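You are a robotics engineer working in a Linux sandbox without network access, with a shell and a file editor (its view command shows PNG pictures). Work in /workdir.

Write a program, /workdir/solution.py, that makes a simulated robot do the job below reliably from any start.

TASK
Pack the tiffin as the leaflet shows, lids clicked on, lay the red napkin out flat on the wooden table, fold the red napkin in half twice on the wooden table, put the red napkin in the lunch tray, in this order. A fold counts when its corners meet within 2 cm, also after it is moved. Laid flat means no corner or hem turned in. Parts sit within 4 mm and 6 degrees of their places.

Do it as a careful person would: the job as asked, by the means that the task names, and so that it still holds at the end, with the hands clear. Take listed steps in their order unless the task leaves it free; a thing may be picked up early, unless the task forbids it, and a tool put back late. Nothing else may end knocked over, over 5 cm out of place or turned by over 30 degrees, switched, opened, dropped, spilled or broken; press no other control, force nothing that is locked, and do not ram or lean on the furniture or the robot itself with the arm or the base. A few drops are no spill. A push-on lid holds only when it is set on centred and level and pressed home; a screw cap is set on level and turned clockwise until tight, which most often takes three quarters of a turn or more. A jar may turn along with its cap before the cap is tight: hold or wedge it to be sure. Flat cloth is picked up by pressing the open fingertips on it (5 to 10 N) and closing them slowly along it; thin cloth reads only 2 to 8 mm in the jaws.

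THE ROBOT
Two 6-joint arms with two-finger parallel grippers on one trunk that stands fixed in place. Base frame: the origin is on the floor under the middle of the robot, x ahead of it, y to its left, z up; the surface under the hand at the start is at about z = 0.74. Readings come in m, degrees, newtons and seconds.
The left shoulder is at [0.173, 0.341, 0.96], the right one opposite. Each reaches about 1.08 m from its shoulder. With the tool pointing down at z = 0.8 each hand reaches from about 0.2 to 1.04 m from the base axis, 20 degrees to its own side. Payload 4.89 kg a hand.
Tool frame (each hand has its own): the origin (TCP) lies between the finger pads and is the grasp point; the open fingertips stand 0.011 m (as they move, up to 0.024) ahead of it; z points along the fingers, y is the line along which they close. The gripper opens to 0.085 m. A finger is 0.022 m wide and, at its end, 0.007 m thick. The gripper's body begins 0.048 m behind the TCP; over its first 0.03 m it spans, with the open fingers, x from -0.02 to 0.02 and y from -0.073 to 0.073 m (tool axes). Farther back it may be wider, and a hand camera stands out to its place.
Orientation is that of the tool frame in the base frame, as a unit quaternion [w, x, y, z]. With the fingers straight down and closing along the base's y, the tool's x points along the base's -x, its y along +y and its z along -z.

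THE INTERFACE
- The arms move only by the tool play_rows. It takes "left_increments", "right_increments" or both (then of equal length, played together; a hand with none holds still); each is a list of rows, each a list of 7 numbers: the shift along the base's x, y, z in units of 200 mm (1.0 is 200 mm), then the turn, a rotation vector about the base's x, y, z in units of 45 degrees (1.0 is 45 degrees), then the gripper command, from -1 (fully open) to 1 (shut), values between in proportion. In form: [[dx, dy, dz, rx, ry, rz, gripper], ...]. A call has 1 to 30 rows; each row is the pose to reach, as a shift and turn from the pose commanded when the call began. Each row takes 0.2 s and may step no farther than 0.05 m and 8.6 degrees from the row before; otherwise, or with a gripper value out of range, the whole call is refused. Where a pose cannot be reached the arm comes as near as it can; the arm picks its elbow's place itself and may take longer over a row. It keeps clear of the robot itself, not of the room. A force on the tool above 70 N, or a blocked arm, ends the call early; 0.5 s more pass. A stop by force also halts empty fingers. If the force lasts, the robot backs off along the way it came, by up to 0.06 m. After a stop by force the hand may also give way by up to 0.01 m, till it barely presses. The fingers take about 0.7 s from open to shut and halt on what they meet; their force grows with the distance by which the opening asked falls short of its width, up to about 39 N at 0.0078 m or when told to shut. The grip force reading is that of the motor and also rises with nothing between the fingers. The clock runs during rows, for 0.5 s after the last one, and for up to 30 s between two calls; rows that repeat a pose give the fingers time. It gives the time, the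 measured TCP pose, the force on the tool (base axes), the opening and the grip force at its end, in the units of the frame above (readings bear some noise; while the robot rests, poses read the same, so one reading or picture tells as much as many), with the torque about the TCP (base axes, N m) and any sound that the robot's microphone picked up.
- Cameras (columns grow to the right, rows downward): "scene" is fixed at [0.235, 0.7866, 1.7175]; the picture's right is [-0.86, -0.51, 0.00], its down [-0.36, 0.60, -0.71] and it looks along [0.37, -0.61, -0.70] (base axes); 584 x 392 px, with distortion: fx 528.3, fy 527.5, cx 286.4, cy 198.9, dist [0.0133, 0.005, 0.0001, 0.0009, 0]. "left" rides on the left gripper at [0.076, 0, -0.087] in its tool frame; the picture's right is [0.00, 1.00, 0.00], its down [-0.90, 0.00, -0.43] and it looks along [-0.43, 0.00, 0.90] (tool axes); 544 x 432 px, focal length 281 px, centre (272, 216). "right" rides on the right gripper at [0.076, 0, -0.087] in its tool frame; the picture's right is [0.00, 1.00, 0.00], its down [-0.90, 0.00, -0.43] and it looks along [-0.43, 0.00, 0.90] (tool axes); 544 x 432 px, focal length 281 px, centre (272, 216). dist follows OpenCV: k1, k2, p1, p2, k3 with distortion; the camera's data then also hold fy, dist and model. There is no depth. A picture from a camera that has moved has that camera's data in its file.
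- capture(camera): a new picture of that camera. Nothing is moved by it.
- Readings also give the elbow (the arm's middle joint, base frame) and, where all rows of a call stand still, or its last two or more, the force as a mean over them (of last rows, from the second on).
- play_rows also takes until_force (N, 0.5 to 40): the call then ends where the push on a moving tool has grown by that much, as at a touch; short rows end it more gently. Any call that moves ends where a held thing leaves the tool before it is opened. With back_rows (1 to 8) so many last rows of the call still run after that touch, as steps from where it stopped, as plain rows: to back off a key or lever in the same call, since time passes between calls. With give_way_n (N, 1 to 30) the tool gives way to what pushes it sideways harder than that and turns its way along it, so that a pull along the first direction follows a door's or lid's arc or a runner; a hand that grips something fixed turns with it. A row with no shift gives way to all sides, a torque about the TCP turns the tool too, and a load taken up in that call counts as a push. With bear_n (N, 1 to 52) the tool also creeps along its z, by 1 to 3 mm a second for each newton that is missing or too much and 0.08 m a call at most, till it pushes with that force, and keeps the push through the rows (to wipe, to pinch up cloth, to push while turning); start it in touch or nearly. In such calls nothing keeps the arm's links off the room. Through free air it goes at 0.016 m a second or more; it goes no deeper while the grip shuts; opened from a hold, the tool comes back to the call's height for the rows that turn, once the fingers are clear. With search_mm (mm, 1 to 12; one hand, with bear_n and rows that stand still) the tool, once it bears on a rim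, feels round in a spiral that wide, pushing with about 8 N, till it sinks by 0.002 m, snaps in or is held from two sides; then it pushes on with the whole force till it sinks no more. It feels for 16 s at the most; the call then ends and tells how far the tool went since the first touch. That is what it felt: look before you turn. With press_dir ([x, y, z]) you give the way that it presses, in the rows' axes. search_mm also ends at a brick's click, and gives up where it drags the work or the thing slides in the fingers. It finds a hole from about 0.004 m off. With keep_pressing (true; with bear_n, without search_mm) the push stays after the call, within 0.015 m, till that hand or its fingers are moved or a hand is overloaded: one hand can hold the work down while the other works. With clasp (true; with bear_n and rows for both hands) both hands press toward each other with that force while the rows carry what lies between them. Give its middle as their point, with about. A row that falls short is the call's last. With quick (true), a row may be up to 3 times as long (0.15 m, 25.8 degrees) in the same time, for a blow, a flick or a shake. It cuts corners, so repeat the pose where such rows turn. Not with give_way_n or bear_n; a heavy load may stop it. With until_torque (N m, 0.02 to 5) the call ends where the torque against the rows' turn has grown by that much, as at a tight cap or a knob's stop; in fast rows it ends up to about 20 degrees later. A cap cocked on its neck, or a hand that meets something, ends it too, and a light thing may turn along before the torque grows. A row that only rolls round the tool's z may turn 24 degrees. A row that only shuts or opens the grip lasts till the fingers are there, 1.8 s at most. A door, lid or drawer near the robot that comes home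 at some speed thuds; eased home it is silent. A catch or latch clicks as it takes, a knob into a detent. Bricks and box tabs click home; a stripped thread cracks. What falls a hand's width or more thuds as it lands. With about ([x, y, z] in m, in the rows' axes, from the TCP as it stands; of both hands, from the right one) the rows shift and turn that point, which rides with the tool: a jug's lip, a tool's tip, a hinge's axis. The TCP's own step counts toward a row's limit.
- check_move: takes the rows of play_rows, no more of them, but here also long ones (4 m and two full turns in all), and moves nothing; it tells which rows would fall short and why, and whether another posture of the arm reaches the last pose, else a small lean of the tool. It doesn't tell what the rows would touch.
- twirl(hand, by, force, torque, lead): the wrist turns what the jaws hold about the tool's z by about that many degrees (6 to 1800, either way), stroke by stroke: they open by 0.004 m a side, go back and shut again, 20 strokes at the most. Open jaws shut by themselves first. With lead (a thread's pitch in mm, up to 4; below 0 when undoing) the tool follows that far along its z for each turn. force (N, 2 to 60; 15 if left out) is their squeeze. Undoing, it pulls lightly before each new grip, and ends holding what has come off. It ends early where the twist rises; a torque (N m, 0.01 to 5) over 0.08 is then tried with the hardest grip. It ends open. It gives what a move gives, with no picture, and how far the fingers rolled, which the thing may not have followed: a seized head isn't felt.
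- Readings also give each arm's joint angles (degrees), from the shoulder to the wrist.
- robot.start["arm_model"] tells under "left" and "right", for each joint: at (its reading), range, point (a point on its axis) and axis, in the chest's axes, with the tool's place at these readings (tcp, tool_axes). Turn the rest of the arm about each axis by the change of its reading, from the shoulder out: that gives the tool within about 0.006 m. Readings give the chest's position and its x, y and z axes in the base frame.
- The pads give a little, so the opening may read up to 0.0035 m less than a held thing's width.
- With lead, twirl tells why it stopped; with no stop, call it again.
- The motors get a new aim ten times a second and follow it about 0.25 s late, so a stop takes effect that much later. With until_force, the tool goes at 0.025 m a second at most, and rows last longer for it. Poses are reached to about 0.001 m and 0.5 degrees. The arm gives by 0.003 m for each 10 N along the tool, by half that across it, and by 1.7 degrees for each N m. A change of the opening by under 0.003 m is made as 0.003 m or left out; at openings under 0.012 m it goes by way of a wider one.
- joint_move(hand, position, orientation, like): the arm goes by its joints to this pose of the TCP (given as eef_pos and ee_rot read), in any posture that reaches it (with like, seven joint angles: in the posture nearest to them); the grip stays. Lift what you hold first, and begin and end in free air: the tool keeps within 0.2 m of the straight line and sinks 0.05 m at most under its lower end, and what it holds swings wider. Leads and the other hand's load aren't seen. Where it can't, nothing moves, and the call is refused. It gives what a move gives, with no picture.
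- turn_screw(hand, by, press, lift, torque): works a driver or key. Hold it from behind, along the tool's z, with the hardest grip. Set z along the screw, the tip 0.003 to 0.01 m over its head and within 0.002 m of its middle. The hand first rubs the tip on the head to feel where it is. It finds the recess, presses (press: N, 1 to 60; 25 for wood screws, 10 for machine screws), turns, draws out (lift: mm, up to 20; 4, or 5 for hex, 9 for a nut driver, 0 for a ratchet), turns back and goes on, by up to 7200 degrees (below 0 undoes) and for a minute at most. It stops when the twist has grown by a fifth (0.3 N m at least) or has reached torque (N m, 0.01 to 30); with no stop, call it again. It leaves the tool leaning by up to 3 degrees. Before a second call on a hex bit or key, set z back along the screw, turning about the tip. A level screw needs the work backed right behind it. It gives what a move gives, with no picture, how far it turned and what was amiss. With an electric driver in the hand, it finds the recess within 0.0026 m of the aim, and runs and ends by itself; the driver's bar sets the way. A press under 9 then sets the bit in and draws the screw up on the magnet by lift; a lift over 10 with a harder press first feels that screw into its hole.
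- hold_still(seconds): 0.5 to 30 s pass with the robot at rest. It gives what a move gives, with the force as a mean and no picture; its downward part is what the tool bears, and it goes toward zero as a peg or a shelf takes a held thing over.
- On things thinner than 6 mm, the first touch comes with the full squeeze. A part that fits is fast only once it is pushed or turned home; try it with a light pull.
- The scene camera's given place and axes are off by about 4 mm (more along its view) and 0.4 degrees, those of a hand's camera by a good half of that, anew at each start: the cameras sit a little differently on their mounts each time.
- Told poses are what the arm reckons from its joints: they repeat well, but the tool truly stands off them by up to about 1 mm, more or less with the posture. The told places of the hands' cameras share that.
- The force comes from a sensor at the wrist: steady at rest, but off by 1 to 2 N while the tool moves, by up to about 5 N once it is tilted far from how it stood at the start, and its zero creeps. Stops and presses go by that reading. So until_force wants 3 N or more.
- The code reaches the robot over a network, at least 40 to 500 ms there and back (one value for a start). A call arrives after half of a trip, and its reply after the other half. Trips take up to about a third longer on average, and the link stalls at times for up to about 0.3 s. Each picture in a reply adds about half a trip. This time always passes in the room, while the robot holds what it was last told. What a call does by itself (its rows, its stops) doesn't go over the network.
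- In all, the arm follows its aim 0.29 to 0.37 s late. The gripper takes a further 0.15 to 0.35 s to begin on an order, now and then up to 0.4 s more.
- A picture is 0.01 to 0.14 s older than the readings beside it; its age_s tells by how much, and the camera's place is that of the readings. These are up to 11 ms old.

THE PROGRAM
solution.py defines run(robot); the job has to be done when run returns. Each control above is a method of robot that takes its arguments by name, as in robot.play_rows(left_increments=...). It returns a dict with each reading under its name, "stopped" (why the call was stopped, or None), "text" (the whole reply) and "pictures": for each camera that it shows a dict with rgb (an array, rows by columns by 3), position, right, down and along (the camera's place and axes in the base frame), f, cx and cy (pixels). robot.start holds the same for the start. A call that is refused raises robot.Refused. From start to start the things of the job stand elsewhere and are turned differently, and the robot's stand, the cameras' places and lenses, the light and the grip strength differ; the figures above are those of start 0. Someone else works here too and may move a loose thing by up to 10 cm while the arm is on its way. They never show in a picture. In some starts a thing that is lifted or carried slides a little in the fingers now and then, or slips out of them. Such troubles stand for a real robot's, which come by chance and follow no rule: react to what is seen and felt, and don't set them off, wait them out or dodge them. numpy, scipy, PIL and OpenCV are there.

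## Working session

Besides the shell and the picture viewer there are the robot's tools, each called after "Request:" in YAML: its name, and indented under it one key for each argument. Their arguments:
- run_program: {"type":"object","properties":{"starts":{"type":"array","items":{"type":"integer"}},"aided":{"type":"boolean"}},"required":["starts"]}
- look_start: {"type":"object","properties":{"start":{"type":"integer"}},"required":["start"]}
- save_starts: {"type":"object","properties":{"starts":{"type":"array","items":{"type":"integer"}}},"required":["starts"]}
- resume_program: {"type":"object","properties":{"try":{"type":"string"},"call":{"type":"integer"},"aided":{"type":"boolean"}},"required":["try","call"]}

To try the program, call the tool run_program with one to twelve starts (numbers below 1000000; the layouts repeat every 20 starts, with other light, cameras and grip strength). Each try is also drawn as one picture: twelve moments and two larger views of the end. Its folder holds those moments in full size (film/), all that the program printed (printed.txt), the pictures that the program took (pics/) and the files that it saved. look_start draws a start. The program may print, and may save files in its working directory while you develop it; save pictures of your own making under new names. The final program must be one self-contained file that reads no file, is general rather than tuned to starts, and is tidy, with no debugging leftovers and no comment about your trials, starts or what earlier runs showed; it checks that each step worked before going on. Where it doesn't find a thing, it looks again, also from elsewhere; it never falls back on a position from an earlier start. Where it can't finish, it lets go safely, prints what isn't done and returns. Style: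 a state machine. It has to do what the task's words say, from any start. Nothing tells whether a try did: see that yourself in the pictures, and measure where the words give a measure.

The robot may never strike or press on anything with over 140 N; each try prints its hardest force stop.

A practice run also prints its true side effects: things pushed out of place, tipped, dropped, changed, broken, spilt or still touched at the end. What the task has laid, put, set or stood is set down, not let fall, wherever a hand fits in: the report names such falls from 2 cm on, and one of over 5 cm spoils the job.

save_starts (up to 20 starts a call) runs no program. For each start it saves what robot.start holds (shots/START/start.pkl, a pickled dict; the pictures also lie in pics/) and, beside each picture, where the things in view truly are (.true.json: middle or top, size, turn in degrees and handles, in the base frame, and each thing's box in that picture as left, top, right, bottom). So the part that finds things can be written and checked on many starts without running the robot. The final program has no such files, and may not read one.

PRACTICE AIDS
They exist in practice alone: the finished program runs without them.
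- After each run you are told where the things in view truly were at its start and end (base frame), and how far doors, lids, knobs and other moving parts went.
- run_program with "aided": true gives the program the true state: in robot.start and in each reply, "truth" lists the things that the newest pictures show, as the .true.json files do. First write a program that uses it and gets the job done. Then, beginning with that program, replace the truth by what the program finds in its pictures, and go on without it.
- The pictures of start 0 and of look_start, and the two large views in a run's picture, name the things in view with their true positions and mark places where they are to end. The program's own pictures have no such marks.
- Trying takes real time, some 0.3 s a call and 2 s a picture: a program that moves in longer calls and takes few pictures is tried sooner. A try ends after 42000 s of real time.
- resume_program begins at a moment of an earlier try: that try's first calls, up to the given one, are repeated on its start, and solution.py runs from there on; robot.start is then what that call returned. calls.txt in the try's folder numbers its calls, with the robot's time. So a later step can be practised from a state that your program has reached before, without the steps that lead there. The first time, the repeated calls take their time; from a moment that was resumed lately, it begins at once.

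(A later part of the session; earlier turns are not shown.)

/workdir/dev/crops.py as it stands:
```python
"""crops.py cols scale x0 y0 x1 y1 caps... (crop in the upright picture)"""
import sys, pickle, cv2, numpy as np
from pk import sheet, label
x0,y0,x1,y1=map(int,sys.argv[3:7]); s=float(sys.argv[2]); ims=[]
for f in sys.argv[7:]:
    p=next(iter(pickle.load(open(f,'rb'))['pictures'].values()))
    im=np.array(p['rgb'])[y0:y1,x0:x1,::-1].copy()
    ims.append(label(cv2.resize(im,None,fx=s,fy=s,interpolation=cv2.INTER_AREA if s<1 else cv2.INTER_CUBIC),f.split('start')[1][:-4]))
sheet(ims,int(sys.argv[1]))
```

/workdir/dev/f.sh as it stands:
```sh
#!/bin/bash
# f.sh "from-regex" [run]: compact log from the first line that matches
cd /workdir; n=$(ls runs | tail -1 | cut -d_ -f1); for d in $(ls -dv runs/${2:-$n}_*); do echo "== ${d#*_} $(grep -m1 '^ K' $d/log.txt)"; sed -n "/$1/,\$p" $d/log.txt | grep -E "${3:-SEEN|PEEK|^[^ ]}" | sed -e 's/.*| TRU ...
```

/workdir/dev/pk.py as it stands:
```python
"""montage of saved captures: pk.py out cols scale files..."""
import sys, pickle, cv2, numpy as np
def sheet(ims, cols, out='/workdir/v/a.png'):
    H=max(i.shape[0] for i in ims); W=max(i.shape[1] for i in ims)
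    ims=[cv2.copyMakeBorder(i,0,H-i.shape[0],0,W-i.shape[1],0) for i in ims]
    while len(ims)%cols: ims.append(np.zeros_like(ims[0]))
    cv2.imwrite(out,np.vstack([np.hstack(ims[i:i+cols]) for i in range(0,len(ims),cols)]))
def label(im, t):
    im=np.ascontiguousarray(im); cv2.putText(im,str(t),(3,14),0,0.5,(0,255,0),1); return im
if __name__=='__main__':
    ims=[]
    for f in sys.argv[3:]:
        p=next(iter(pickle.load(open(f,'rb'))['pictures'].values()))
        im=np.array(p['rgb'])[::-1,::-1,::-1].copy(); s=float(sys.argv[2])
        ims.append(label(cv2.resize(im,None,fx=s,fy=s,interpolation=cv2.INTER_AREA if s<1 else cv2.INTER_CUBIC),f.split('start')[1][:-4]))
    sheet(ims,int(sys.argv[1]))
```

Request:
run_program:
  starts: [0,1,2,3,4,5,6,7,8,9,10,11]
  aided: true

```text
start 0: the program ran to its end; ended at 344 s after 210 calls; force stops 0; side effects: none; picture: runs/059_start0/film.png
truly, at the start (base frame, m): bottom tiffin tin middle [0.676, 0.269, 0.771], turned -90.0 degrees; mini mayo tub middle [0.575, 0.343, 0.762], turned 104.0 degrees; cooling ring middle [0.681, 0.401, 0.758], turned -90.0 degrees; cutlet tin middle [0.814, 0.269, 0.773], turned -90.0 degrees; white tub lid middle [0.556, 0.26, 0.755], turned -48.0 degrees; tiffin lid middle [0.814, 0.399, 0.765], turned -90.0 degrees; red napkin middle [0.734, 0.007, 0.754], its own corners [[0.901, 0.091, 0.741], [0.894, -0.089, 0.744], [0.569, -0.078, 0.741], [0.573, 0.087, 0.742]], 40% lying open; wooden table top [0.892, 0.005, 0.74], turned -90.0 degrees; lunch tray top [0.665, -0.324, 0.744], turned -89.0 degrees; lunch tray middle [0.665, -0.324, 0.749], turned -89.0 degrees
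truly, at the end (base frame, m): bottom tiffin tin middle [0.676, 0.269, 0.771], turned -90.0 degrees; mini mayo tub middle [0.575, 0.343, 0.762], turned 104.0 degrees; cooling ring middle [0.681, 0.401, 0.758], turned -90.0 degrees; cutlet tin middle [0.814, 0.269, 0.773], turned -90.0 degrees; white tub lid middle [0.556, 0.26, 0.755], turned -48.0 degrees; tiffin lid middle [0.814, 0.399, 0.765], turned -90.0 degrees; red napkin middle [0.66, -0.039, 0.743], its own corners [[0.741, 0.052, 0.741], [0.735, 0.053, 0.742], [0.734, 0.055, 0.742], [0.742, 0.046, 0.75]], 27% lying open; wooden table top [0.892, 0.005, 0.74], turned -90.0 degrees; lunch tray top [0.665, -0.324, 0.744], turned -89.0 degrees; lunch tray middle [0.665, -0.324, 0.749], turned -89.0 degrees; tiffin board middle [0.706, 0.333, 0.744], turned -90.0 degrees

start 1: the program ran to its end; ended at 398 s after 199 calls; force stops 0; side effects: none; picture: runs/059_start1/film.png
truly, at the start (base frame, m): bottom tiffin tin middle [0.576, 0.119, 0.771], turned -90.0 degrees; mini mayo tub middle [0.446, 0.218, 0.762], turned -34.0 degrees; cooling ring middle [0.581, 0.251, 0.758], turned -90.0 degrees; cutlet tin middle [0.714, 0.119, 0.773], turned -90.0 degrees; white tub lid middle [0.471, 0.113, 0.755], turned 20.0 degrees; tiffin lid middle [0.714, 0.249, 0.765], turned -90.0 degrees; red napkin middle [0.634, -0.143, 0.754], its own corners [[0.801, -0.059, 0.741], [0.794, -0.238, 0.744], [0.469, -0.228, 0.741], [0.473, -0.063, 0.742]], 40% lying open; wooden table top [0.793, -0.145, 0.74], turned -90.0 degrees; lunch tray top [0.591, -0.473, 0.744], turned -90.0 degrees; tiffin board middle [0.606, 0.183, 0.744], turned -90.0 degrees; lunch tray middle [0.591, -0.473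, 0.749], turned -90.0 degrees; tiffin leaflet middle [0.981, -0.025, 0.873], turned -90.0 degrees
truly, at the end (base frame, m): bottom tiffin tin middle [0.576, 0.119, 0.771], turned -90.0 degrees; mini mayo tub middle [0.446, 0.218, 0.762], turned -34.0 degrees; cooling ring middle [0.581, 0.251, 0.758], turned -90.0 degrees; cutlet tin middle [0.714, 0.119, 0.773], turned -90.0 degrees; white tub lid middle [0.471, 0.113, 0.755], turned 20.0 degrees; tiffin lid middle [0.714, 0.249, 0.765], turned -90.0 degrees; red napkin middle [0.59, -0.189, 0.744], its own corners [[0.682, -0.108, 0.741], [0.663, -0.094, 0.741], [0.662, -0.092, 0.741], [0.667, -0.113, 0.75]], 26% lying open; wooden table top [0.793, -0.145, 0.74], turned -90.0 degrees; lunch tray top [0.591, -0.473, 0.744], turned -90.0 degrees; lunch tray middle [0.591, -0.473, 0.749], turned -90.0 degrees; tiffin board middle [0.606, 0.183, 0.744], turned -90.0 degrees

start 2: the program ran to its end; ended at 363 s after 211 calls; force stops 0; side effects: none; picture: runs/059_start2/film.png
truly, at the start (base frame, m): bottom tiffin tin middle [0.626, 0.169, 0.771], turned -90.0 degrees; mini mayo tub middle [0.539, 0.349, 0.762], turned -172.0 degrees; cooling ring middle [0.631, 0.301, 0.758], turned -90.0 degrees; cutlet tin middle [0.764, 0.169, 0.773], turned -90.0 degrees; white tub lid middle [0.492, 0.264, 0.755], turned -20.0 degrees; tiffin lid middle [0.764, 0.299, 0.765], turned -90.0 degrees; red napkin middle [0.684, -0.093, 0.754], its own corners [[0.851, -0.009, 0.741], [0.844, -0.188, 0.744], [0.519, -0.178, 0.741], [0.523, -0.013, 0.742]], 40% lying open; lunch tray top [0.641, -0.423, 0.744], turned -90.0 degrees; tiffin board middle [0.656, 0.233, 0.744], turned -90.0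 degrees; lunch tray middle [0.641, -0.423, 0.749], turned -90.0 degrees
truly, at the end (base frame, m): bottom tiffin tin middle [0.626, 0.169, 0.771], turned -90.0 degrees; mini mayo tub middle [0.539, 0.349, 0.762], turned -172.0 degrees; cooling ring middle [0.631, 0.301, 0.758], turned -90.0 degrees; cutlet tin middle [0.764, 0.169, 0.773], turned -90.0 degrees; white tub lid middle [0.492, 0.264, 0.755], turned -20.0 degrees; tiffin lid middle [0.764, 0.299, 0.765], turned -90.0 degrees; red napkin middle [0.642, -0.138, 0.743], its own corners [[0.724, -0.051, 0.741], [0.719, -0.045, 0.741], [0.725, -0.046, 0.741], [0.721, -0.054, 0.751]], 26% lying open; wooden table top [0.843, -0.095, 0.74], turned -90.0 degrees; lunch tray top [0.641, -0.423, 0.744], turned -90.0 degrees; lunch tray middle [0.641, -0.423, 0.749], turned -90.0 degrees; tiffin board middle [0.656, 0.233, 0.744], turned -90.0 degrees

start 3: the program ran to its end; ended at 360 s after 210 calls; force stops 0; side effects: none; picture: runs/059_start3/film.png
truly, at the start (base frame, m): bottom tiffin tin middle [0.576, 0.169, 0.771], turned -90.0 degrees; mini mayo tub middle [0.46, 0.103, 0.76], turned 32.0 degrees; cooling ring middle [0.581, 0.301, 0.758], turned -90.0 degrees; cutlet tin middle [0.714, 0.169, 0.773], turned -90.0 degrees; white tub lid middle [0.443, 0.223, 0.755], turned 40.0 degrees; tiffin lid middle [0.714, 0.299, 0.765], turned -90.0 degrees; red napkin middle [0.634, -0.093, 0.754], its own corners [[0.801, -0.009, 0.741], [0.794, -0.189, 0.744], [0.469, -0.178, 0.741], [0.473, -0.013, 0.742]], 40% lying open; wooden table top [0.792, -0.095, 0.74], turned -90.0 degrees; lunch tray top [0.591, -0.423, 0.744], turned -90.0 degrees; tiffin board middle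 [0.606, 0.233, 0.744], turned -90.0 degrees; lunch tray middle [0.591, -0.423, 0.749], turned -90.0 degrees; tiffin leaflet middle [0.981, 0.025, 0.873], turned -90.0 degrees
truly, at the end (base frame, m): bottom tiffin tin middle [0.576, 0.169, 0.771], turned -90.0 degrees; mini mayo tub middle [0.46, 0.103, 0.76], turned 32.0 degrees; cooling ring middle [0.581, 0.301, 0.758], turned -90.0 degrees; cutlet tin middle [0.714, 0.169, 0.773], turned -90.0 degrees; white tub lid middle [0.443, 0.223, 0.755], turned 40.0 degrees; tiffin lid middle [0.714, 0.299, 0.765], turned -90.0 degrees; red napkin middle [0.591, -0.132, 0.742], its own corners [[0.678, -0.046, 0.741], [0.672, -0.043, 0.741], [0.672, -0.042, 0.742], [0.672, -0.052, 0.75]], 27% lying open; wooden table top [0.792, -0.095, 0.74], turned -90.0 degrees; lunch tray middle [0.591, -0.423, 0.749], turned -90.0 degrees; tiffin board middle [0.606, 0.233, 0.744], turned -90.0 degrees

start 4: the program ran to its end; ended at 280 s after 152 calls; force stops 0; side effects: none; picture: runs/059_start4/film.png
truly, at the start (base frame, m): bottom tiffin tin middle [0.724, 0.168, 0.771], turned -91.0 degrees; mini mayo tub middle [0.609, 0.326, 0.762], turned 130.0 degrees; cooling ring middle [0.732, 0.3, 0.758], turned -91.0 degrees; cutlet tin middle [0.862, 0.166, 0.773], turned -91.0 degrees; white tub lid middle [0.597, 0.097, 0.751], turned -172.0 degrees; tiffin lid middle [0.864, 0.296, 0.765], turned -91.0 degrees; red napkin middle [0.784, -0.093, 0.754], its own corners [[0.951, -0.009, 0.741], [0.944, -0.189, 0.744], [0.619, -0.178, 0.741], [0.623, -0.013, 0.742]], 40% lying open; wooden table top [0.942, -0.095, 0.74], turned -90.0 degrees; lunch tray top [0.741, -0.423, 0.744],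 turned -90.0 degrees; tiffin board middle [0.755, 0.232, 0.744], turned -91.0 degrees
truly, at the end (base frame, m): bottom tiffin tin middle [0.724, 0.168, 0.771], turned -91.0 degrees; mini mayo tub middle [0.609, 0.326, 0.762], turned 130.0 degrees; cooling ring middle [0.732, 0.3, 0.758], turned -91.0 degrees; cutlet tin middle [0.862, 0.166, 0.773], turned -91.0 degrees; white tub lid middle [0.597, 0.097, 0.751], turned -172.0 degrees; tiffin lid middle [0.864, 0.296, 0.765], turned -91.0 degrees; red napkin middle [0.663, -0.13, 0.745], its own corners [[0.589, -0.026, 0.741], [0.533, -0.144, 0.739], [0.532, -0.141, 0.74], [0.604, -0.015, 0.749]], 31% lying open; wooden table top [0.942, -0.095, 0.74], turned -90.0 degrees; lunch tray top [0.741, -0.423, 0.744], turned -90.0 degrees; lunch tray middle [0.741, -0.423, 0.749], turned -90.0 degrees; tiffin board middle [0.755, 0.232, 0.744], turned -91.0 degrees

start 5: the program ran to its end; ended at 251 s after 143 calls; force stops 0; side effects: none; picture: runs/059_start5/film.png
truly, at the start (base frame, m): bottom tiffin tin middle [0.726, 0.277, 0.771], turned -90.0 degrees; mini mayo tub middle [0.581, 0.424, 0.759], turned 161.0 degrees; cooling ring middle [0.731, 0.409, 0.758], turned -90.0 degrees; cutlet tin middle [0.864, 0.277, 0.773], turned -90.0 degrees; white tub lid middle [0.592, 0.307, 0.755], turned -14.0 degrees; tiffin lid middle [0.864, 0.407, 0.765], turned -90.0 degrees; red napkin middle [0.784, 0.007, 0.754], its own corners [[0.951, 0.091, 0.741], [0.944, -0.089, 0.744], [0.619, -0.078, 0.741], [0.623, 0.087, 0.742]], 40% lying open; wooden table top [0.942, 0.005, 0.74], turned -90.0 degrees; lunch tray top [0.741, -0.323, 0.744], turned -90.0 degrees; lunch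 tray middle [0.741, -0.323, 0.749], turned -90.0 degrees; tiffin board middle [0.756, 0.341, 0.744], turned -90.0 degrees
truly, at the end (base frame, m): bottom tiffin tin middle [0.726, 0.277, 0.771], turned -90.0 degrees; mini mayo tub middle [0.581, 0.424, 0.759], turned 161.0 degrees; cooling ring middle [0.731, 0.409, 0.758], turned -90.0 degrees; cutlet tin middle [0.864, 0.277, 0.773], turned -90.0 degrees; white tub lid middle [0.592, 0.307, 0.755], turned -14.0 degrees; tiffin lid middle [0.864, 0.407, 0.765], turned -90.0 degrees; red napkin middle [0.668, -0.021, 0.746], its own corners [[0.606, 0.098, 0.741], [0.548, -0.038, 0.741], [0.543, -0.026, 0.741], [0.597, 0.076, 0.747]], 29% lying open; wooden table top [0.942, 0.005, 0.74], turned -90.0 degrees; lunch tray top [0.741, -0.323, 0.744], turned -90.0 degrees; lunch tray middle [0.741, -0.323, 0.749], turned -90.0 degrees; tiffin leaflet middle [1.131, 0.125, 0.873], turned -90.0 degrees; tiffin board middle [0.756, 0.341, 0.744], turned -90.0 degrees

start 6: the program ran to its end; ended at 232 s after 143 calls; force stops 0; side effects: none; picture: runs/059_start6/film.png
truly, at the start (base frame, m): bottom tiffin tin middle [0.626, 0.219, 0.771], turned -90.0 degrees; mini mayo tub middle [0.507, 0.302, 0.762], turned -4.0 degrees; cooling ring middle [0.631, 0.351, 0.758], turned -90.0 degrees; cutlet tin middle [0.764, 0.219, 0.773], turned -90.0 degrees; white tub lid middle [0.507, 0.149, 0.752], turned -59.0 degrees; tiffin lid middle [0.764, 0.349, 0.765], turned -90.0 degrees; red napkin middle [0.684, -0.043, 0.754], its own corners [[0.851, 0.041, 0.741], [0.844, -0.139, 0.744], [0.519, -0.128, 0.741], [0.523, 0.037, 0.742]], 40% lying open; wooden table top [0.842,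 -0.045, 0.74], turned -90.0 degrees; lunch tray top [0.641, -0.373, 0.744], turned -90.0 degrees; tiffin board middle [0.656, 0.283, 0.744], turned -90.0 degrees; lunch tray middle [0.641, -0.373, 0.749], turned -90.0 degrees; tiffin leaflet middle [1.031, 0.075, 0.873], turned -90.0 degrees
truly, at the end (base frame, m): bottom tiffin tin middle [0.626, 0.219, 0.771], turned -90.0 degrees; mini mayo tub middle [0.507, 0.302, 0.762], turned -4.0 degrees; cooling ring middle [0.631, 0.351, 0.758], turned -90.0 degrees; cutlet tin middle [0.764, 0.219, 0.773], turned -90.0 degrees; white tub lid middle [0.507, 0.149, 0.752], turned -59.0 degrees; tiffin lid middle [0.764, 0.349, 0.765], turned -90.0 degrees; red napkin middle [0.566, -0.08, 0.746], its own corners [[0.488, 0.025, 0.741], [0.446, -0.076, 0.741], [0.443, -0.065, 0.74], [0.488, 0.01, 0.748]], 29% lying open; wooden table top [0.842, -0.045, 0.74], turned -90.0 degrees; lunch tray top [0.641, -0.373, 0.744], turned -90.0 degrees; lunch tray middle [0.641, -0.373, 0.749], turned -90.0 degrees; tiffin leaflet middle [1.031, 0.075, 0.873], turned -90.0 degrees; tiffin board middle [0.656, 0.283, 0.744], turned -90.0 degrees

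start 7: the program ran to its end; ended at 233 s after 142 calls; force stops 0; side effects: none; picture: runs/059_start7/film.png
truly, at the start (base frame, m): bottom tiffin tin middle [0.623, 0.177, 0.771], turned -90.0 degrees; mini mayo tub middle [0.519, 0.22, 0.762], turned -166.0 degrees; cooling ring middle [0.628, 0.309, 0.758], turned -90.0 degrees; cutlet tin middle [0.761, 0.177, 0.773], turned -90.0 degrees; white tub lid middle [0.524, 0.099, 0.751], turned 71.0 degrees; tiffin lid middle [0.761, 0.307, 0.765], turned -90.0 degrees; red napkin middle [0.684, -0.093, 0.754], its own corners [[0.851, -0.009, 0.741], [0.844, -0.188, 0.744], [0.519, -0.178, 0.741], [0.523, -0.013, 0.742]], 40% lying open; wooden table top [0.843, -0.095, 0.74], turned -90.0 degrees; lunch tray top [0.619, -0.427, 0.744], turned -92.0 degrees; tiffin board middle [0.653, 0.241, 0.744], turned -90.0 degrees; lunch tray middle [0.619, -0.427, 0.749], turned -92.0 degrees
truly, at the end (base frame, m): bottom tiffin tin middle [0.623, 0.177, 0.771], turned -90.0 degrees; mini mayo tub middle [0.519, 0.22, 0.762], turned -166.0 degrees; cooling ring middle [0.628, 0.309, 0.758], turned -90.0 degrees; cutlet tin middle [0.761, 0.177, 0.773], turned -90.0 degrees; white tub lid middle [0.524, 0.099, 0.751], turned 71.0 degrees; red napkin middle [0.56, -0.144, 0.748], its own corners [[0.488, -0.024, 0.741], [0.428, -0.154, 0.729], [0.445, -0.12, 0.739], [0.493, -0.053, 0.747]], 32% lying open; wooden table top [0.843, -0.095, 0.74], turned -90.0 degrees; lunch tray top [0.619, -0.427, 0.744], turned -92.0 degrees; lunch tray middle [0.619, -0.427, 0.749], turned -92.0 degrees; tiffin leaflet middle [1.031, 0.025, 0.873], turned -90.0 degrees; tiffin board middle [0.653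, 0.241, 0.744], turned -90.0 degrees

start 8: the program ran to its end; ended at 376 s after 209 calls; force stops 0; side effects: none; picture: runs/059_start8/film.png
truly, at the start (base frame, m): bottom tiffin tin middle [0.626, 0.169, 0.771], turned -90.0 degrees; mini mayo tub middle [0.48, 0.306, 0.759], turned 49.0 degrees; cooling ring middle [0.631, 0.301, 0.758], turned -90.0 degrees; cutlet tin middle [0.764, 0.169, 0.773], turned -90.0 degrees; white tub lid middle [0.511, 0.09, 0.751], turned 173.0 degrees; tiffin lid middle [0.764, 0.299, 0.765], turned -90.0 degrees; red napkin middle [0.684, -0.093, 0.754], its own corners [[0.851, -0.009, 0.741], [0.844, -0.188, 0.744], [0.519, -0.178, 0.741], [0.523, -0.013, 0.742]], 40% lying open; wooden table top [0.843, -0.095, 0.74], turned -90.0 degrees; lunch tray top [0.641, -0.423, 0.744], turned -90.0 degrees; lunch tray middle [0.641, -0.423, 0.749], turned -90.0 degrees; tiffin board middle [0.656, 0.233, 0.744], turned -90.0 degrees
truly, at the end (base frame, m): bottom tiffin tin middle [0.626, 0.169, 0.771], turned -90.0 degrees; mini mayo tub middle [0.48, 0.306, 0.759], turned 49.0 degrees; cooling ring middle [0.631, 0.301, 0.758], turned -90.0 degrees; cutlet tin middle [0.764, 0.169, 0.773], turned -90.0 degrees; white tub lid middle [0.511, 0.09, 0.751], turned 173.0 degrees; tiffin lid middle [0.764, 0.299, 0.765], turned -90.0 degrees; red napkin middle [0.638, -0.142, 0.744], its own corners [[0.727, -0.053, 0.741], [0.722, -0.047, 0.741], [0.702, -0.047, 0.743], [0.705, -0.056, 0.752]], 27% lying open; wooden table top [0.843, -0.095, 0.74], turned -90.0 degrees; lunch tray top [0.641, -0.423, 0.744], turned -90.0 degrees; lunch tray middle [0.641, -0.423, 0.749], turned -90.0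 degrees; tiffin board middle [0.656, 0.233, 0.744], turned -90.0 degrees

start 9: the program ran to its end; ended at 353 s after 210 calls; force stops 0; side effects: none; picture: runs/059_start9/film.png
truly, at the start (base frame, m): bottom tiffin tin middle [0.526, 0.319, 0.771], turned -90.0 degrees; mini mayo tub middle [0.425, 0.401, 0.762], turned -75.0 degrees; cooling ring middle [0.531, 0.451, 0.758], turned -90.0 degrees; cutlet tin middle [0.664, 0.319, 0.773], turned -90.0 degrees; white tub lid middle [0.389, 0.257, 0.751], turned -57.0 degrees; tiffin lid middle [0.664, 0.449, 0.765], turned -90.0 degrees; red napkin middle [0.584, 0.057, 0.754], its own corners [[0.751, 0.141, 0.741], [0.744, -0.039, 0.744], [0.419, -0.028, 0.741], [0.423, 0.137, 0.742]], 40% lying open; wooden table top [0.742, 0.055, 0.74], turned -90.0 degrees; lunch tray top [0.541, -0.273, 0.744], turned -90.0 degrees; tiffin board middle [0.556, 0.383, 0.744], turned -90.0 degrees; lunch tray middle [0.541, -0.273, 0.749], turned -90.0 degrees; tiffin leaflet middle [0.931, 0.175, 0.873], turned -90.0 degrees
truly, at the end (base frame, m): bottom tiffin tin middle [0.526, 0.319, 0.771], turned -90.0 degrees; mini mayo tub middle [0.425, 0.401, 0.762], turned -75.0 degrees; cooling ring middle [0.531, 0.451, 0.758], turned -90.0 degrees; cutlet tin middle [0.664, 0.319, 0.773], turned -90.0 degrees; white tub lid middle [0.389, 0.257, 0.751], turned -57.0 degrees; tiffin lid middle [0.664, 0.449, 0.765], turned -90.0 degrees; red napkin middle [0.548, 0.01, 0.743], its own corners [[0.639, 0.101, 0.741], [0.635, 0.105, 0.741], [0.607, 0.105, 0.745], [0.616, 0.093, 0.751]], 27% lying open; wooden table top [0.742, 0.055, 0.74], turned -90.0 degrees; lunch tray top [0.541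, -0.273, 0.744], turned -90.0 degrees; lunch tray middle [0.541, -0.273, 0.749], turned -90.0 degrees; tiffin board middle [0.556, 0.383, 0.744], turned -90.0 degrees

start 10: the program ran to its end; ended at 309 s after 152 calls; force stops 0; side effects: none; picture: runs/059_start10/film.png
truly, at the start (base frame, m): bottom tiffin tin middle [0.607, 0.177, 0.768], turned 86.0 degrees; mini mayo tub middle [0.529, 0.447, 0.76], turned 50.0 degrees; cooling ring middle [0.679, 0.405, 0.758], turned -89.0 degrees; cutlet tin middle [0.813, 0.274, 0.773], turned -89.0 degrees; white tub lid middle [0.575, 0.286, 0.755], turned -89.0 degrees; tiffin lid middle [0.812, 0.404, 0.765], turned -89.0 degrees; red napkin middle [0.734, 0.007, 0.754], its own corners [[0.901, 0.091, 0.741], [0.894, -0.089, 0.744], [0.569, -0.078, 0.741], [0.573, 0.087, 0.742]], 40% lying open; wooden table top [0.892, 0.005, 0.74], turned -90.0 degrees; lunch tray top [0.691, -0.323, 0.744], turned -90.0 degrees; tiffin board middle [0.705, 0.337, 0.744], turned -89.0 degrees; lunch tray middle [0.691, -0.323, 0.749], turned -90.0 degrees
truly, at the end (base frame, m): bottom tiffin tin middle [0.607, 0.177, 0.768], turned 86.0 degrees; cutlet tin middle [0.813, 0.274, 0.773], turned -89.0 degrees; white tub lid middle [0.575, 0.286, 0.755], turned -89.0 degrees; red napkin middle [0.61, -0.048, 0.747], its own corners [[0.538, 0.096, 0.741], [0.583, -0.055, 0.74], [0.524, -0.102, 0.741], [0.565, 0.108, 0.747]], 35% lying open; wooden table top [0.892, 0.005, 0.74], turned -90.0 degrees; lunch tray top [0.691, -0.323, 0.744], turned -90.0 degrees; lunch tray middle [0.691, -0.323, 0.749], turned -90.0 degrees; tiffin leaflet middle [1.081, 0.125, 0.873], turned -90.0 degrees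; tiffin board middle [0.705, 0.337, 0.744], turned -89.0 degrees

start 11: the program ran to its end; ended at 246 s after 141 calls; force stops 0; side effects: none; picture: runs/059_start11/film.png
truly, at the start (base frame, m): bottom tiffin tin middle [0.577, 0.217, 0.771], turned -87.0 degrees; mini mayo tub middle [0.472, 0.372, 0.762], turned -89.0 degrees; cooling ring middle [0.575, 0.349, 0.758], turned -87.0 degrees; cutlet tin middle [0.715, 0.224, 0.773], turned -87.0 degrees; white tub lid middle [0.438, 0.252, 0.754], turned 176.0 degrees; tiffin lid middle [0.708, 0.354, 0.765], turned -87.0 degrees; red napkin middle [0.634, -0.043, 0.754], its own corners [[0.801, 0.041, 0.741], [0.794, -0.138, 0.744], [0.469, -0.128, 0.741], [0.473, 0.037, 0.742]], 40% lying open; wooden table top [0.793, -0.045, 0.74], turned -90.0 degrees; lunch tray top [0.591, -0.373, 0.744], turned -90.0 degrees; tiffin board middle [0.604, 0.282, 0.744], turned -87.0 degrees; lunch tray middle [0.591, -0.373, 0.749], turned -90.0 degrees; tiffin leaflet middle [0.981, 0.075, 0.873], turned -90.0 degrees
truly, at the end (base frame, m): bottom tiffin tin middle [0.577, 0.217, 0.771], turned -87.0 degrees; mini mayo tub middle [0.472, 0.372, 0.762], turned -89.0 degrees; cooling ring middle [0.575, 0.349, 0.758], turned -87.0 degrees; cutlet tin middle [0.715, 0.224, 0.773], turned -87.0 degrees; white tub lid middle [0.438, 0.252, 0.754], turned 176.0 degrees; red napkin middle [0.517, -0.096, 0.746], its own corners [[0.444, 0.022, 0.741], [0.394, -0.063, 0.739], [0.385, -0.129, 0.739], [0.446, -0.013, 0.743]], 34% lying open; wooden table top [0.793, -0.045, 0.74], turned -90.0 degrees; lunch tray top [0.591, -0.373, 0.744], turned -90.0 degrees; lunch tray middle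 [0.591, -0.373, 0.749], turned -90.0 degrees; tiffin leaflet middle [0.981, 0.075, 0.873], turned -90.0 degrees; tiffin board middle [0.604, 0.282, 0.744], turned -87.0 degrees
```

```bash
cd /workdir; dev/f.sh "down1" 059 "down1|hem|down2" | cut -c1-120; cat > dev/pics.sh <<'E'
#!/bin/bash
# pics.sh run "starts" "tags": the files of the first peek with each tag
for s in $2; do for t in $3; do p=$(grep -m1 "PEEK $t" /workdir/runs/$1_start$s/log.txt | sed 's/.* pic \([0-9]*\).*/\1/'); [ -n "$p" ] && printf "/workdir/runs/$1_start$s/cap_%03d.pkl " $p; done; done
E
chmod +x dev/pics.sh; python3 dev/crops.py 6 1.5 180 185 365 305 $(dev/pics.sh 059 "0 1 2 3 8 9 4 5 6 7 10 11" "press2 pinch2 lift2")
```

```text
== start0  K {'in3': -0.001, 'f3': 8}
 down1 368,95,1 362,95,1 4,76,1 11,90,8 top 25 PAIRS 6 17 0.0019 0.0019 p30 c101
 hem 2.0 -7.0 366,95,1 359,95,1 7,76,1 16,90,8 top 16 PAIRS 7 18 p35
 down2 43,89,1 41,83,2 39,82,2 46,90,10 top 29 SPREAD 13 0.0026 0.0019 p39 c135
== start1  K {'rgap': 0.06, 'draw': 0.018, 'in3': -0.001, 'f3': 16}
 down1 371,93,1 366,85,1 8,91,1 18,88,8 top 24 PAIRS 9 13 0.002 0.0012 p29 c90
 hem 3.0 -15.0 363,94,1 359,85,1 16,89,1 25,85,8 top 17 PAIRS 10 12 p34
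 down2 44,91,1 30,73,1 28,71,1 49,76,10 top 37 SPREAD 26 0.0024 0.002 p38 c124
== start2  K {'gap2': 0.032, 'f2': 18, 'draw': 0.01, 'in3': -0.004, 'f3': 12}
 down1 370,93,2 369,94,1 11,87,1 14,86,9 top 27 PAIRS 2 9 0.0024 0.002 p30 c100
 hem 3.0 -10.0 366,93,1 364,94,1 16,86,1 19,85,9 top 12 PAIRS 2 9 p35
 down2 43,87,1 37,83,1 37,88,1 42,82,10 top 29 SPREAD 12 0.0024 0.0016 p39 c135
== start3  K {'ruck': 0.135, 'rgap': 0.06, 'gap2': 0.036, 'in3': -0.001, 'f3': 8}
 down1 370,93,1 371,87,1 13,88,1 15,90,10 top 26 PAIRS 6 9 0.0023 0.002 p30 c100
 hem 3.0 -13.0 364,92,1 365,85,1 17,82,1 19,82,10 top 14 PAIRS 7 9 p35
 down2 43,91,1 39,84,1 39,84,2 45,84,10 top 27 SPREAD 12 0.0023 0.0031 p39 c134
== start4  K {'in3': -0.001, 'f3': 16}
 down1 370,93,1 362,91,1 3,83,1 13,89,10 top 25 PAIRS 8 15 0.002 0.002 p31 c110
 hem 3.0 -12.0 365,93,1 359,92,1 8,84,1 22,90,10 top 15 PAIRS 6 18 p36
 down2 39,84,1 -17,-34,-1 -18,-31,0 54,95,9 top 38 DIAG -19 0.0099 0.0031 p40 c144
== start5  K {'rgap': 0.06, 'draw': 0.018, 'in3': -0.004, 'f3': 12}
 down1 372,90,2 372,91,1 12,83,1 16,90,8 top 25 PAIRS 1 11 0.0024 0.0019 p30 c101
 hem 3.0 -17.0 364,90,2 363,91,1 21,81,1 25,88,8 top 17 PAIRS 2 11 p35
 down2 55,101,1 -3,-35,1 -8,-23,1 46,79,8 top 32 DIAG 15 0.0019 0.0029 p39 c135
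== start6  K {'gap2': 0.032, 'f2': 18, 'draw': 0.01, 'in3': -0.001, 'f3': 8}
 down1 373,91,1 364,92,1 6,78,1 16,86,9 top 25 PAIRS 9 15 0.0019 0.0019 p30 c101
 hem 2.0 -8.0 369,91,1 360,92,1 10,79,1 22,86,9 top 16 PAIRS 9 16 p35
 down2 37,83,1 -5,-18,1 -7,-7,0 37,68,8 top 38 DIAG 4 0.0019 0.0025 p39 c135
== start7  K {'ruck': 0.135, 'rgap': 0.06, 'gap2': 0.036, 'in3': -0.001, 'f3': 16}
 down1 370,92,1 363,91,1 5,78,1 14,92,8 top 26 PAIRS 7 18 0.0021 0.0024 p30 c100
 hem 3.0 -13.0 363,90,1 357,89,1 12,76,1 22,86,8 top 18 PAIRS 6 16 p35
 down2 38,79,1 -22,-51,-11 -5,-17,0 44,50,7 top 39 DIAG -17 0.0021 0.0021 p39 c134
== start8  K {'in3': -0.004, 'f3': 12}
 down1 371,90,2 368,89,1 10,81,1 14,90,9 top 27 PAIRS 3 13 0.0024 0.002 p30 c100
 hem 3.0 -13.0 364,90,2 361,89,1 17,80,1 23,89,9 top 15 PAIRS 3 13 p35
 down2 44,82,1 38,78,1 37,58,3 47,60,12 top 32 SPREAD 25 0.0032 0.0032 p39 c134
== start9  K {'rgap': 0.06, 'draw': 0.018, 'in3': -0.001, 'f3': 8}
 down1 370,90,2 364,92,1 5,79,1 14,91,8 top 24 PAIRS 6 17 0.0023 0.0017 p30 c101
 hem 4.0 -14.0 364,91,1 357,93,1 13,79,1 23,89,7 top 16 PAIRS 7 15 p35
 down2 43,87,1 39,83,1 38,55,5 53,64,10 top 30 SPREAD 33 0.0026 0.0023 p39 c135
== start10  K {'gap2': 0.032, 'f2': 18, 'draw': 0.01, 'in3': -0.001, 'f3': 16}
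 down1 378,92,1 366,84,1 10,72,1 22,107,7 top 24 PAIRS 14 37 0.0024 0.0012 p31 c110
 hem 4.0 -9.0 374,93,1 362,85,1 12,72,1 28,107,7 top 15 PAIRS 14 39 p36
 down2 39,106,1 84,-44,0 25,-91,1 66,119,8 top 32 DIAG 33 0.0016 0.002 p40 c144
== start11  K {'ruck': 0.135, 'rgap': 0.06, 'gap2': 0.036, 'in3': -0.004, 'f3': 12}
 down1 372,93,1 370,82,1 13,88,1 18,90,9 top 25 PAIRS 11 10 0.0021 0.0016 p29 c98
 hem 3.0 -18.0 363,91,1 363,81,1 21,81,1 27,82,10 top 17 PAIRS 10 11 p34
 down2 43,84,1 -7,-1,-1 -16,-67,-1 45,49,4 top 33 DIAG 90 0.0021 0.0028 p38 c133
```

View /workdir/v/a.png

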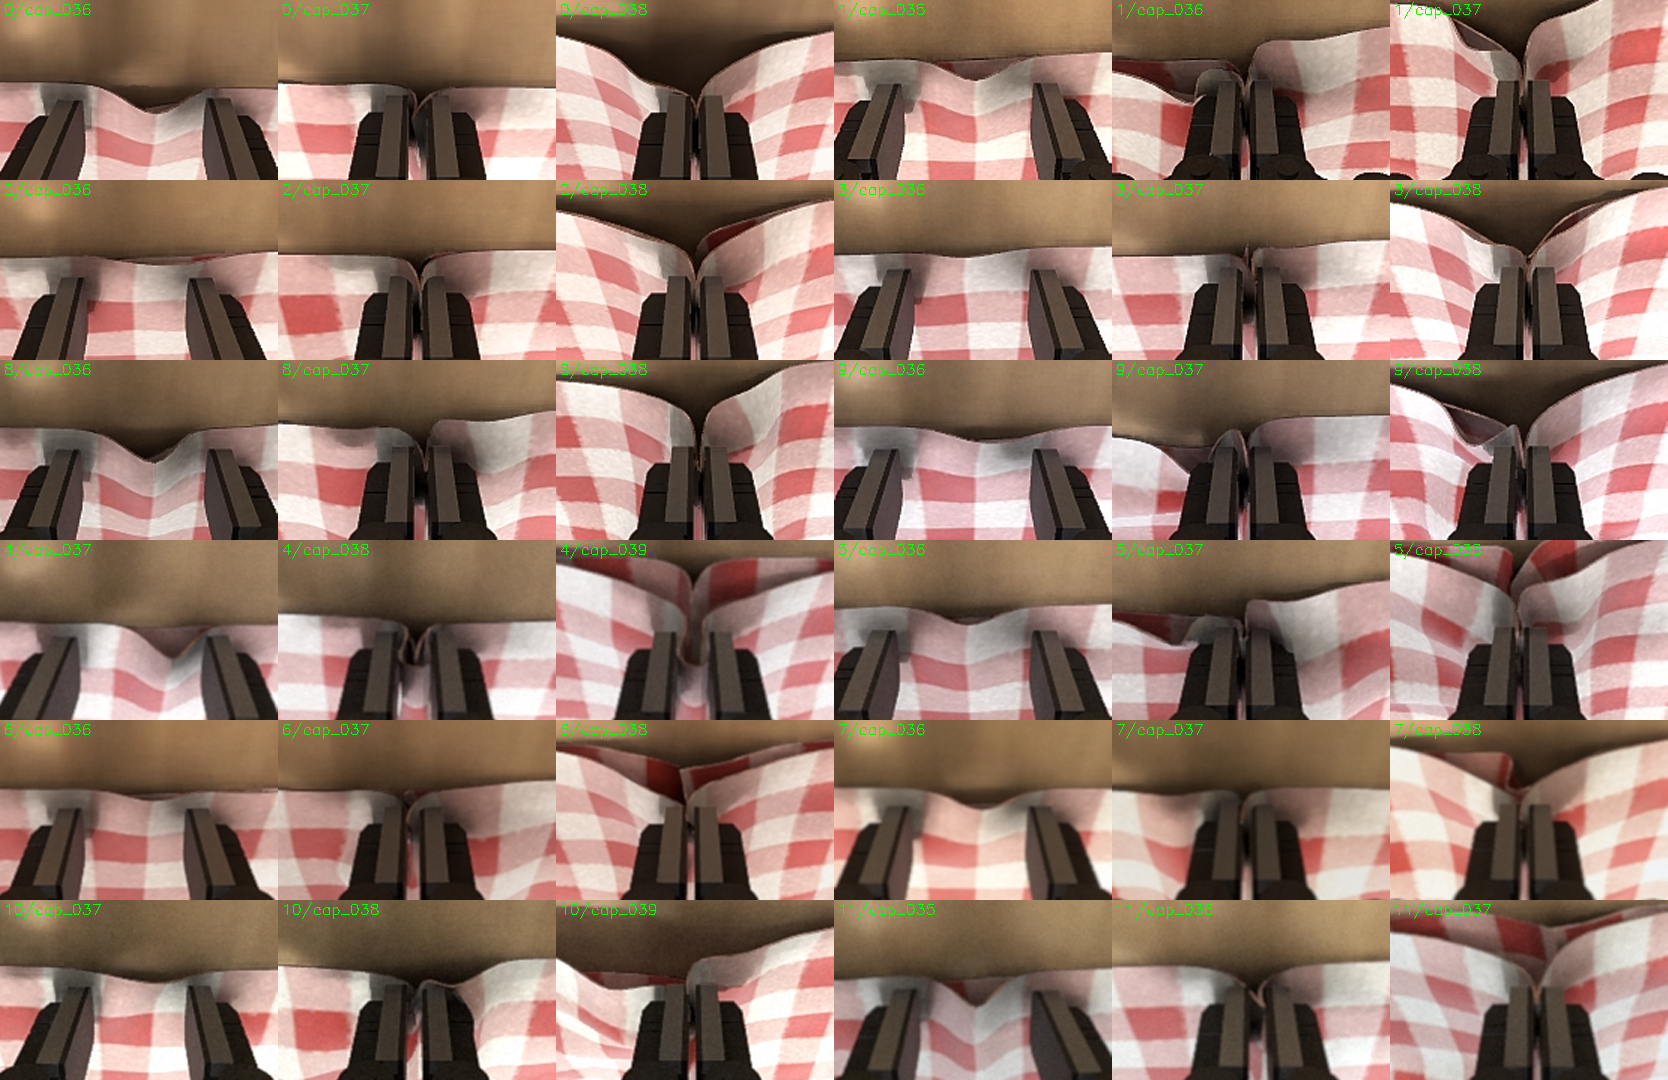

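```bash
cd /workdir && python3 dev/crops.py 6 2.3 212 215 332 300 $(for s in 0 2 3 9; do grep -E "PEEK p(ress|inch)3" runs/059_start$s/log.txt | sed 's/.* pic \([0-9]*\).*/\1/' | while read p; do printf "runs/059_start$s/cap_%03d.pkl " $p; done; done); dev/f.sh down2 059 "pinch3" | grep -v == | cut -c1-100 | head -12; sed -n '/def fold/,$p' dev/h_carryover.py | head -70
```

```text
 pinch3 240,64,1 234,66,2 233,68,2 241,60,11 top 22 SPREAD 14 0.0851 0.0016 p47 c169
 pinch3 240,62,1 234,63,2 233,65,2 242,58,11 top 21 SPREAD 15 0.0851 0.0 p52 c188
 pinch3 241,58,1 235,60,2 234,62,2 242,53,10 top 21 SPREAD 14 0.0851 0.0 p57 c207
 pinch3 276,60,1 258,74,1 256,75,1 261,55,10 top 36 SPREAD 25 0.0852 0.0 p46 c158
 pinch3 278,55,1 259,68,1 257,70,1 263,50,10 top 36 SPREAD 26 0.0852 0.0 p51 c177
 pinch3 278,51,1 260,64,1 258,66,1 263,45,10 top 36 SPREAD 25 0.0852 0.0 p56 c196
 pinch3 272,62,1 267,68,1 273,67,1 268,62,11 top 20 SPREAD 12 0.0852 0.0 p47 c170
 pinch3 272,59,1 268,65,1 273,64,1 269,57,11 top 20 SPREAD 13 0.0852 0.0 p52 c189
 pinch3 272,58,1 268,64,1 273,63,1 269,55,11 top 20 SPREAD 13 0.0852 0.0 p57 c208
 pinch3 277,63,1 271,66,1 271,67,2 271,61,10 top 10 SPREAD 11 0.085 0.0016 p47 c169
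 pinch3 277,62,1 271,66,1 271,66,2 271,57,10 top 20 SPREAD 13 0.085 0.0 p52 c188
 pinch3 277,61,1 271,64,1 271,65,2 271,55,10 top 14 SPREAD 13 0.085 0.0 p57 c207
    def fold_once(self):
        """Lifts the napkin by its middle line, so that the halves hang together, and lays them down sideways."""
        far_left, far_right, near_right, near_left = self.sheet.corners
        near, far = (near_left + near_right) / 2, (far_left + far_right) / 2
        along, yaw = unit(far - near), heading(far - near)
        aside = K.get('aside', -0.003) * toward(yaw + 90)
        poses = {LEFT: tips_at(near + 0.018 * along + aside, yaw, 0.04, 10), RIGHT: tips_at(far - 0.01 * along + aside, yaw, 0.04, 15)}
        span = length(far - near) - 0.028 + K.get('taut', 0)

        def holding(left, height, x=0):
            return {LEFT: tips_at(self.spot(0.03 + x, left), 0, 0.0, 10, height=height),
                    RIGHT: tips_at(self.spot(0.03 + x + span, left), 0, 0.0, 15, height=height)}

        self.hands.hover(poses, self.sheet)
        self.hands.bear_on(poses, 6)
        self.hands.pinch(dict.fromkeys(poses, 0 * UP), 6)
        peek(self, 'pinch', poses)  #DBG
        self.hands.carry(holding(0.0, 0.19))
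        peek(self, 'up', [])  #DBG
        crease = np.clip(0.01 - self.lane, 0.04, 0.12)
        self.hands.carry(holding(crease - 0.2, 0.18))
        peek(self, 'side', [])  #DBG
        self.hands.carry(holding(crease, 0.008))
        peek(self, 'down', [])  #DBG
        self.hands.release(poses, 0.03, 0.06 * UP + 0.03 * LEFTWARD)

    def fold_twice(self):
        """Carries the far end of the halved napkin over to its near end."""
        far_left, far_right, near_right, near_left = self.sheet.corners
        along = unit(far_left + far_right - near_left - near_right)
        yaw, across = heading(along), np.cross(UP, along)
        starts = {LEFT: far_left - 0.022 * across - 0.019 * along, RIGHT: far_right + 0.03 * across - 0.019 * along}
        ways = {LEFT: (near_left - far_left) @ along + 0.063, RIGHT: (near_right - far_right) @ along + 0.063}

        def holding(share, height, gap=0.0):
            return {hand: tips_at(starts[hand] + share * ways[hand] * along, yaw - 90 * side, gap, 12 + 10 * side,
                                  side * (2 - 42 * share), height) for hand, side in OUTWARD.items()}

        poses = holding(0.0, 0.0, 0.05)
        self.hands.hover(poses, self.sheet)
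        self.hands.bear_on(poses, 10)
        peek(self, 'press', poses)  #DBG
        self.hands.pinch(dict.fromkeys(poses, -along), 10)
        peek(self, 'pinch', poses)  #DBG
        for share, height in ((0.1, 0.03), (0.3, 0.09), (0.6, 0.1), (0.9, 0.06)):
            self.hands.carry(holding(share, height))
        self.hands.carry(holding(1.0, 0.018), 0.01)
        peek(self, 'down', poses)  #DBG
        self.hands.release(poses, 0.02, 0.022 * UP - 0.05 * along)
        self.rig.move({hand: tips_at(self.rig.pos(hand), yaw - 90 * side, AJAR, 12, height=0.07) for hand, side in OUTWARD.items()}, within=0.03)
```

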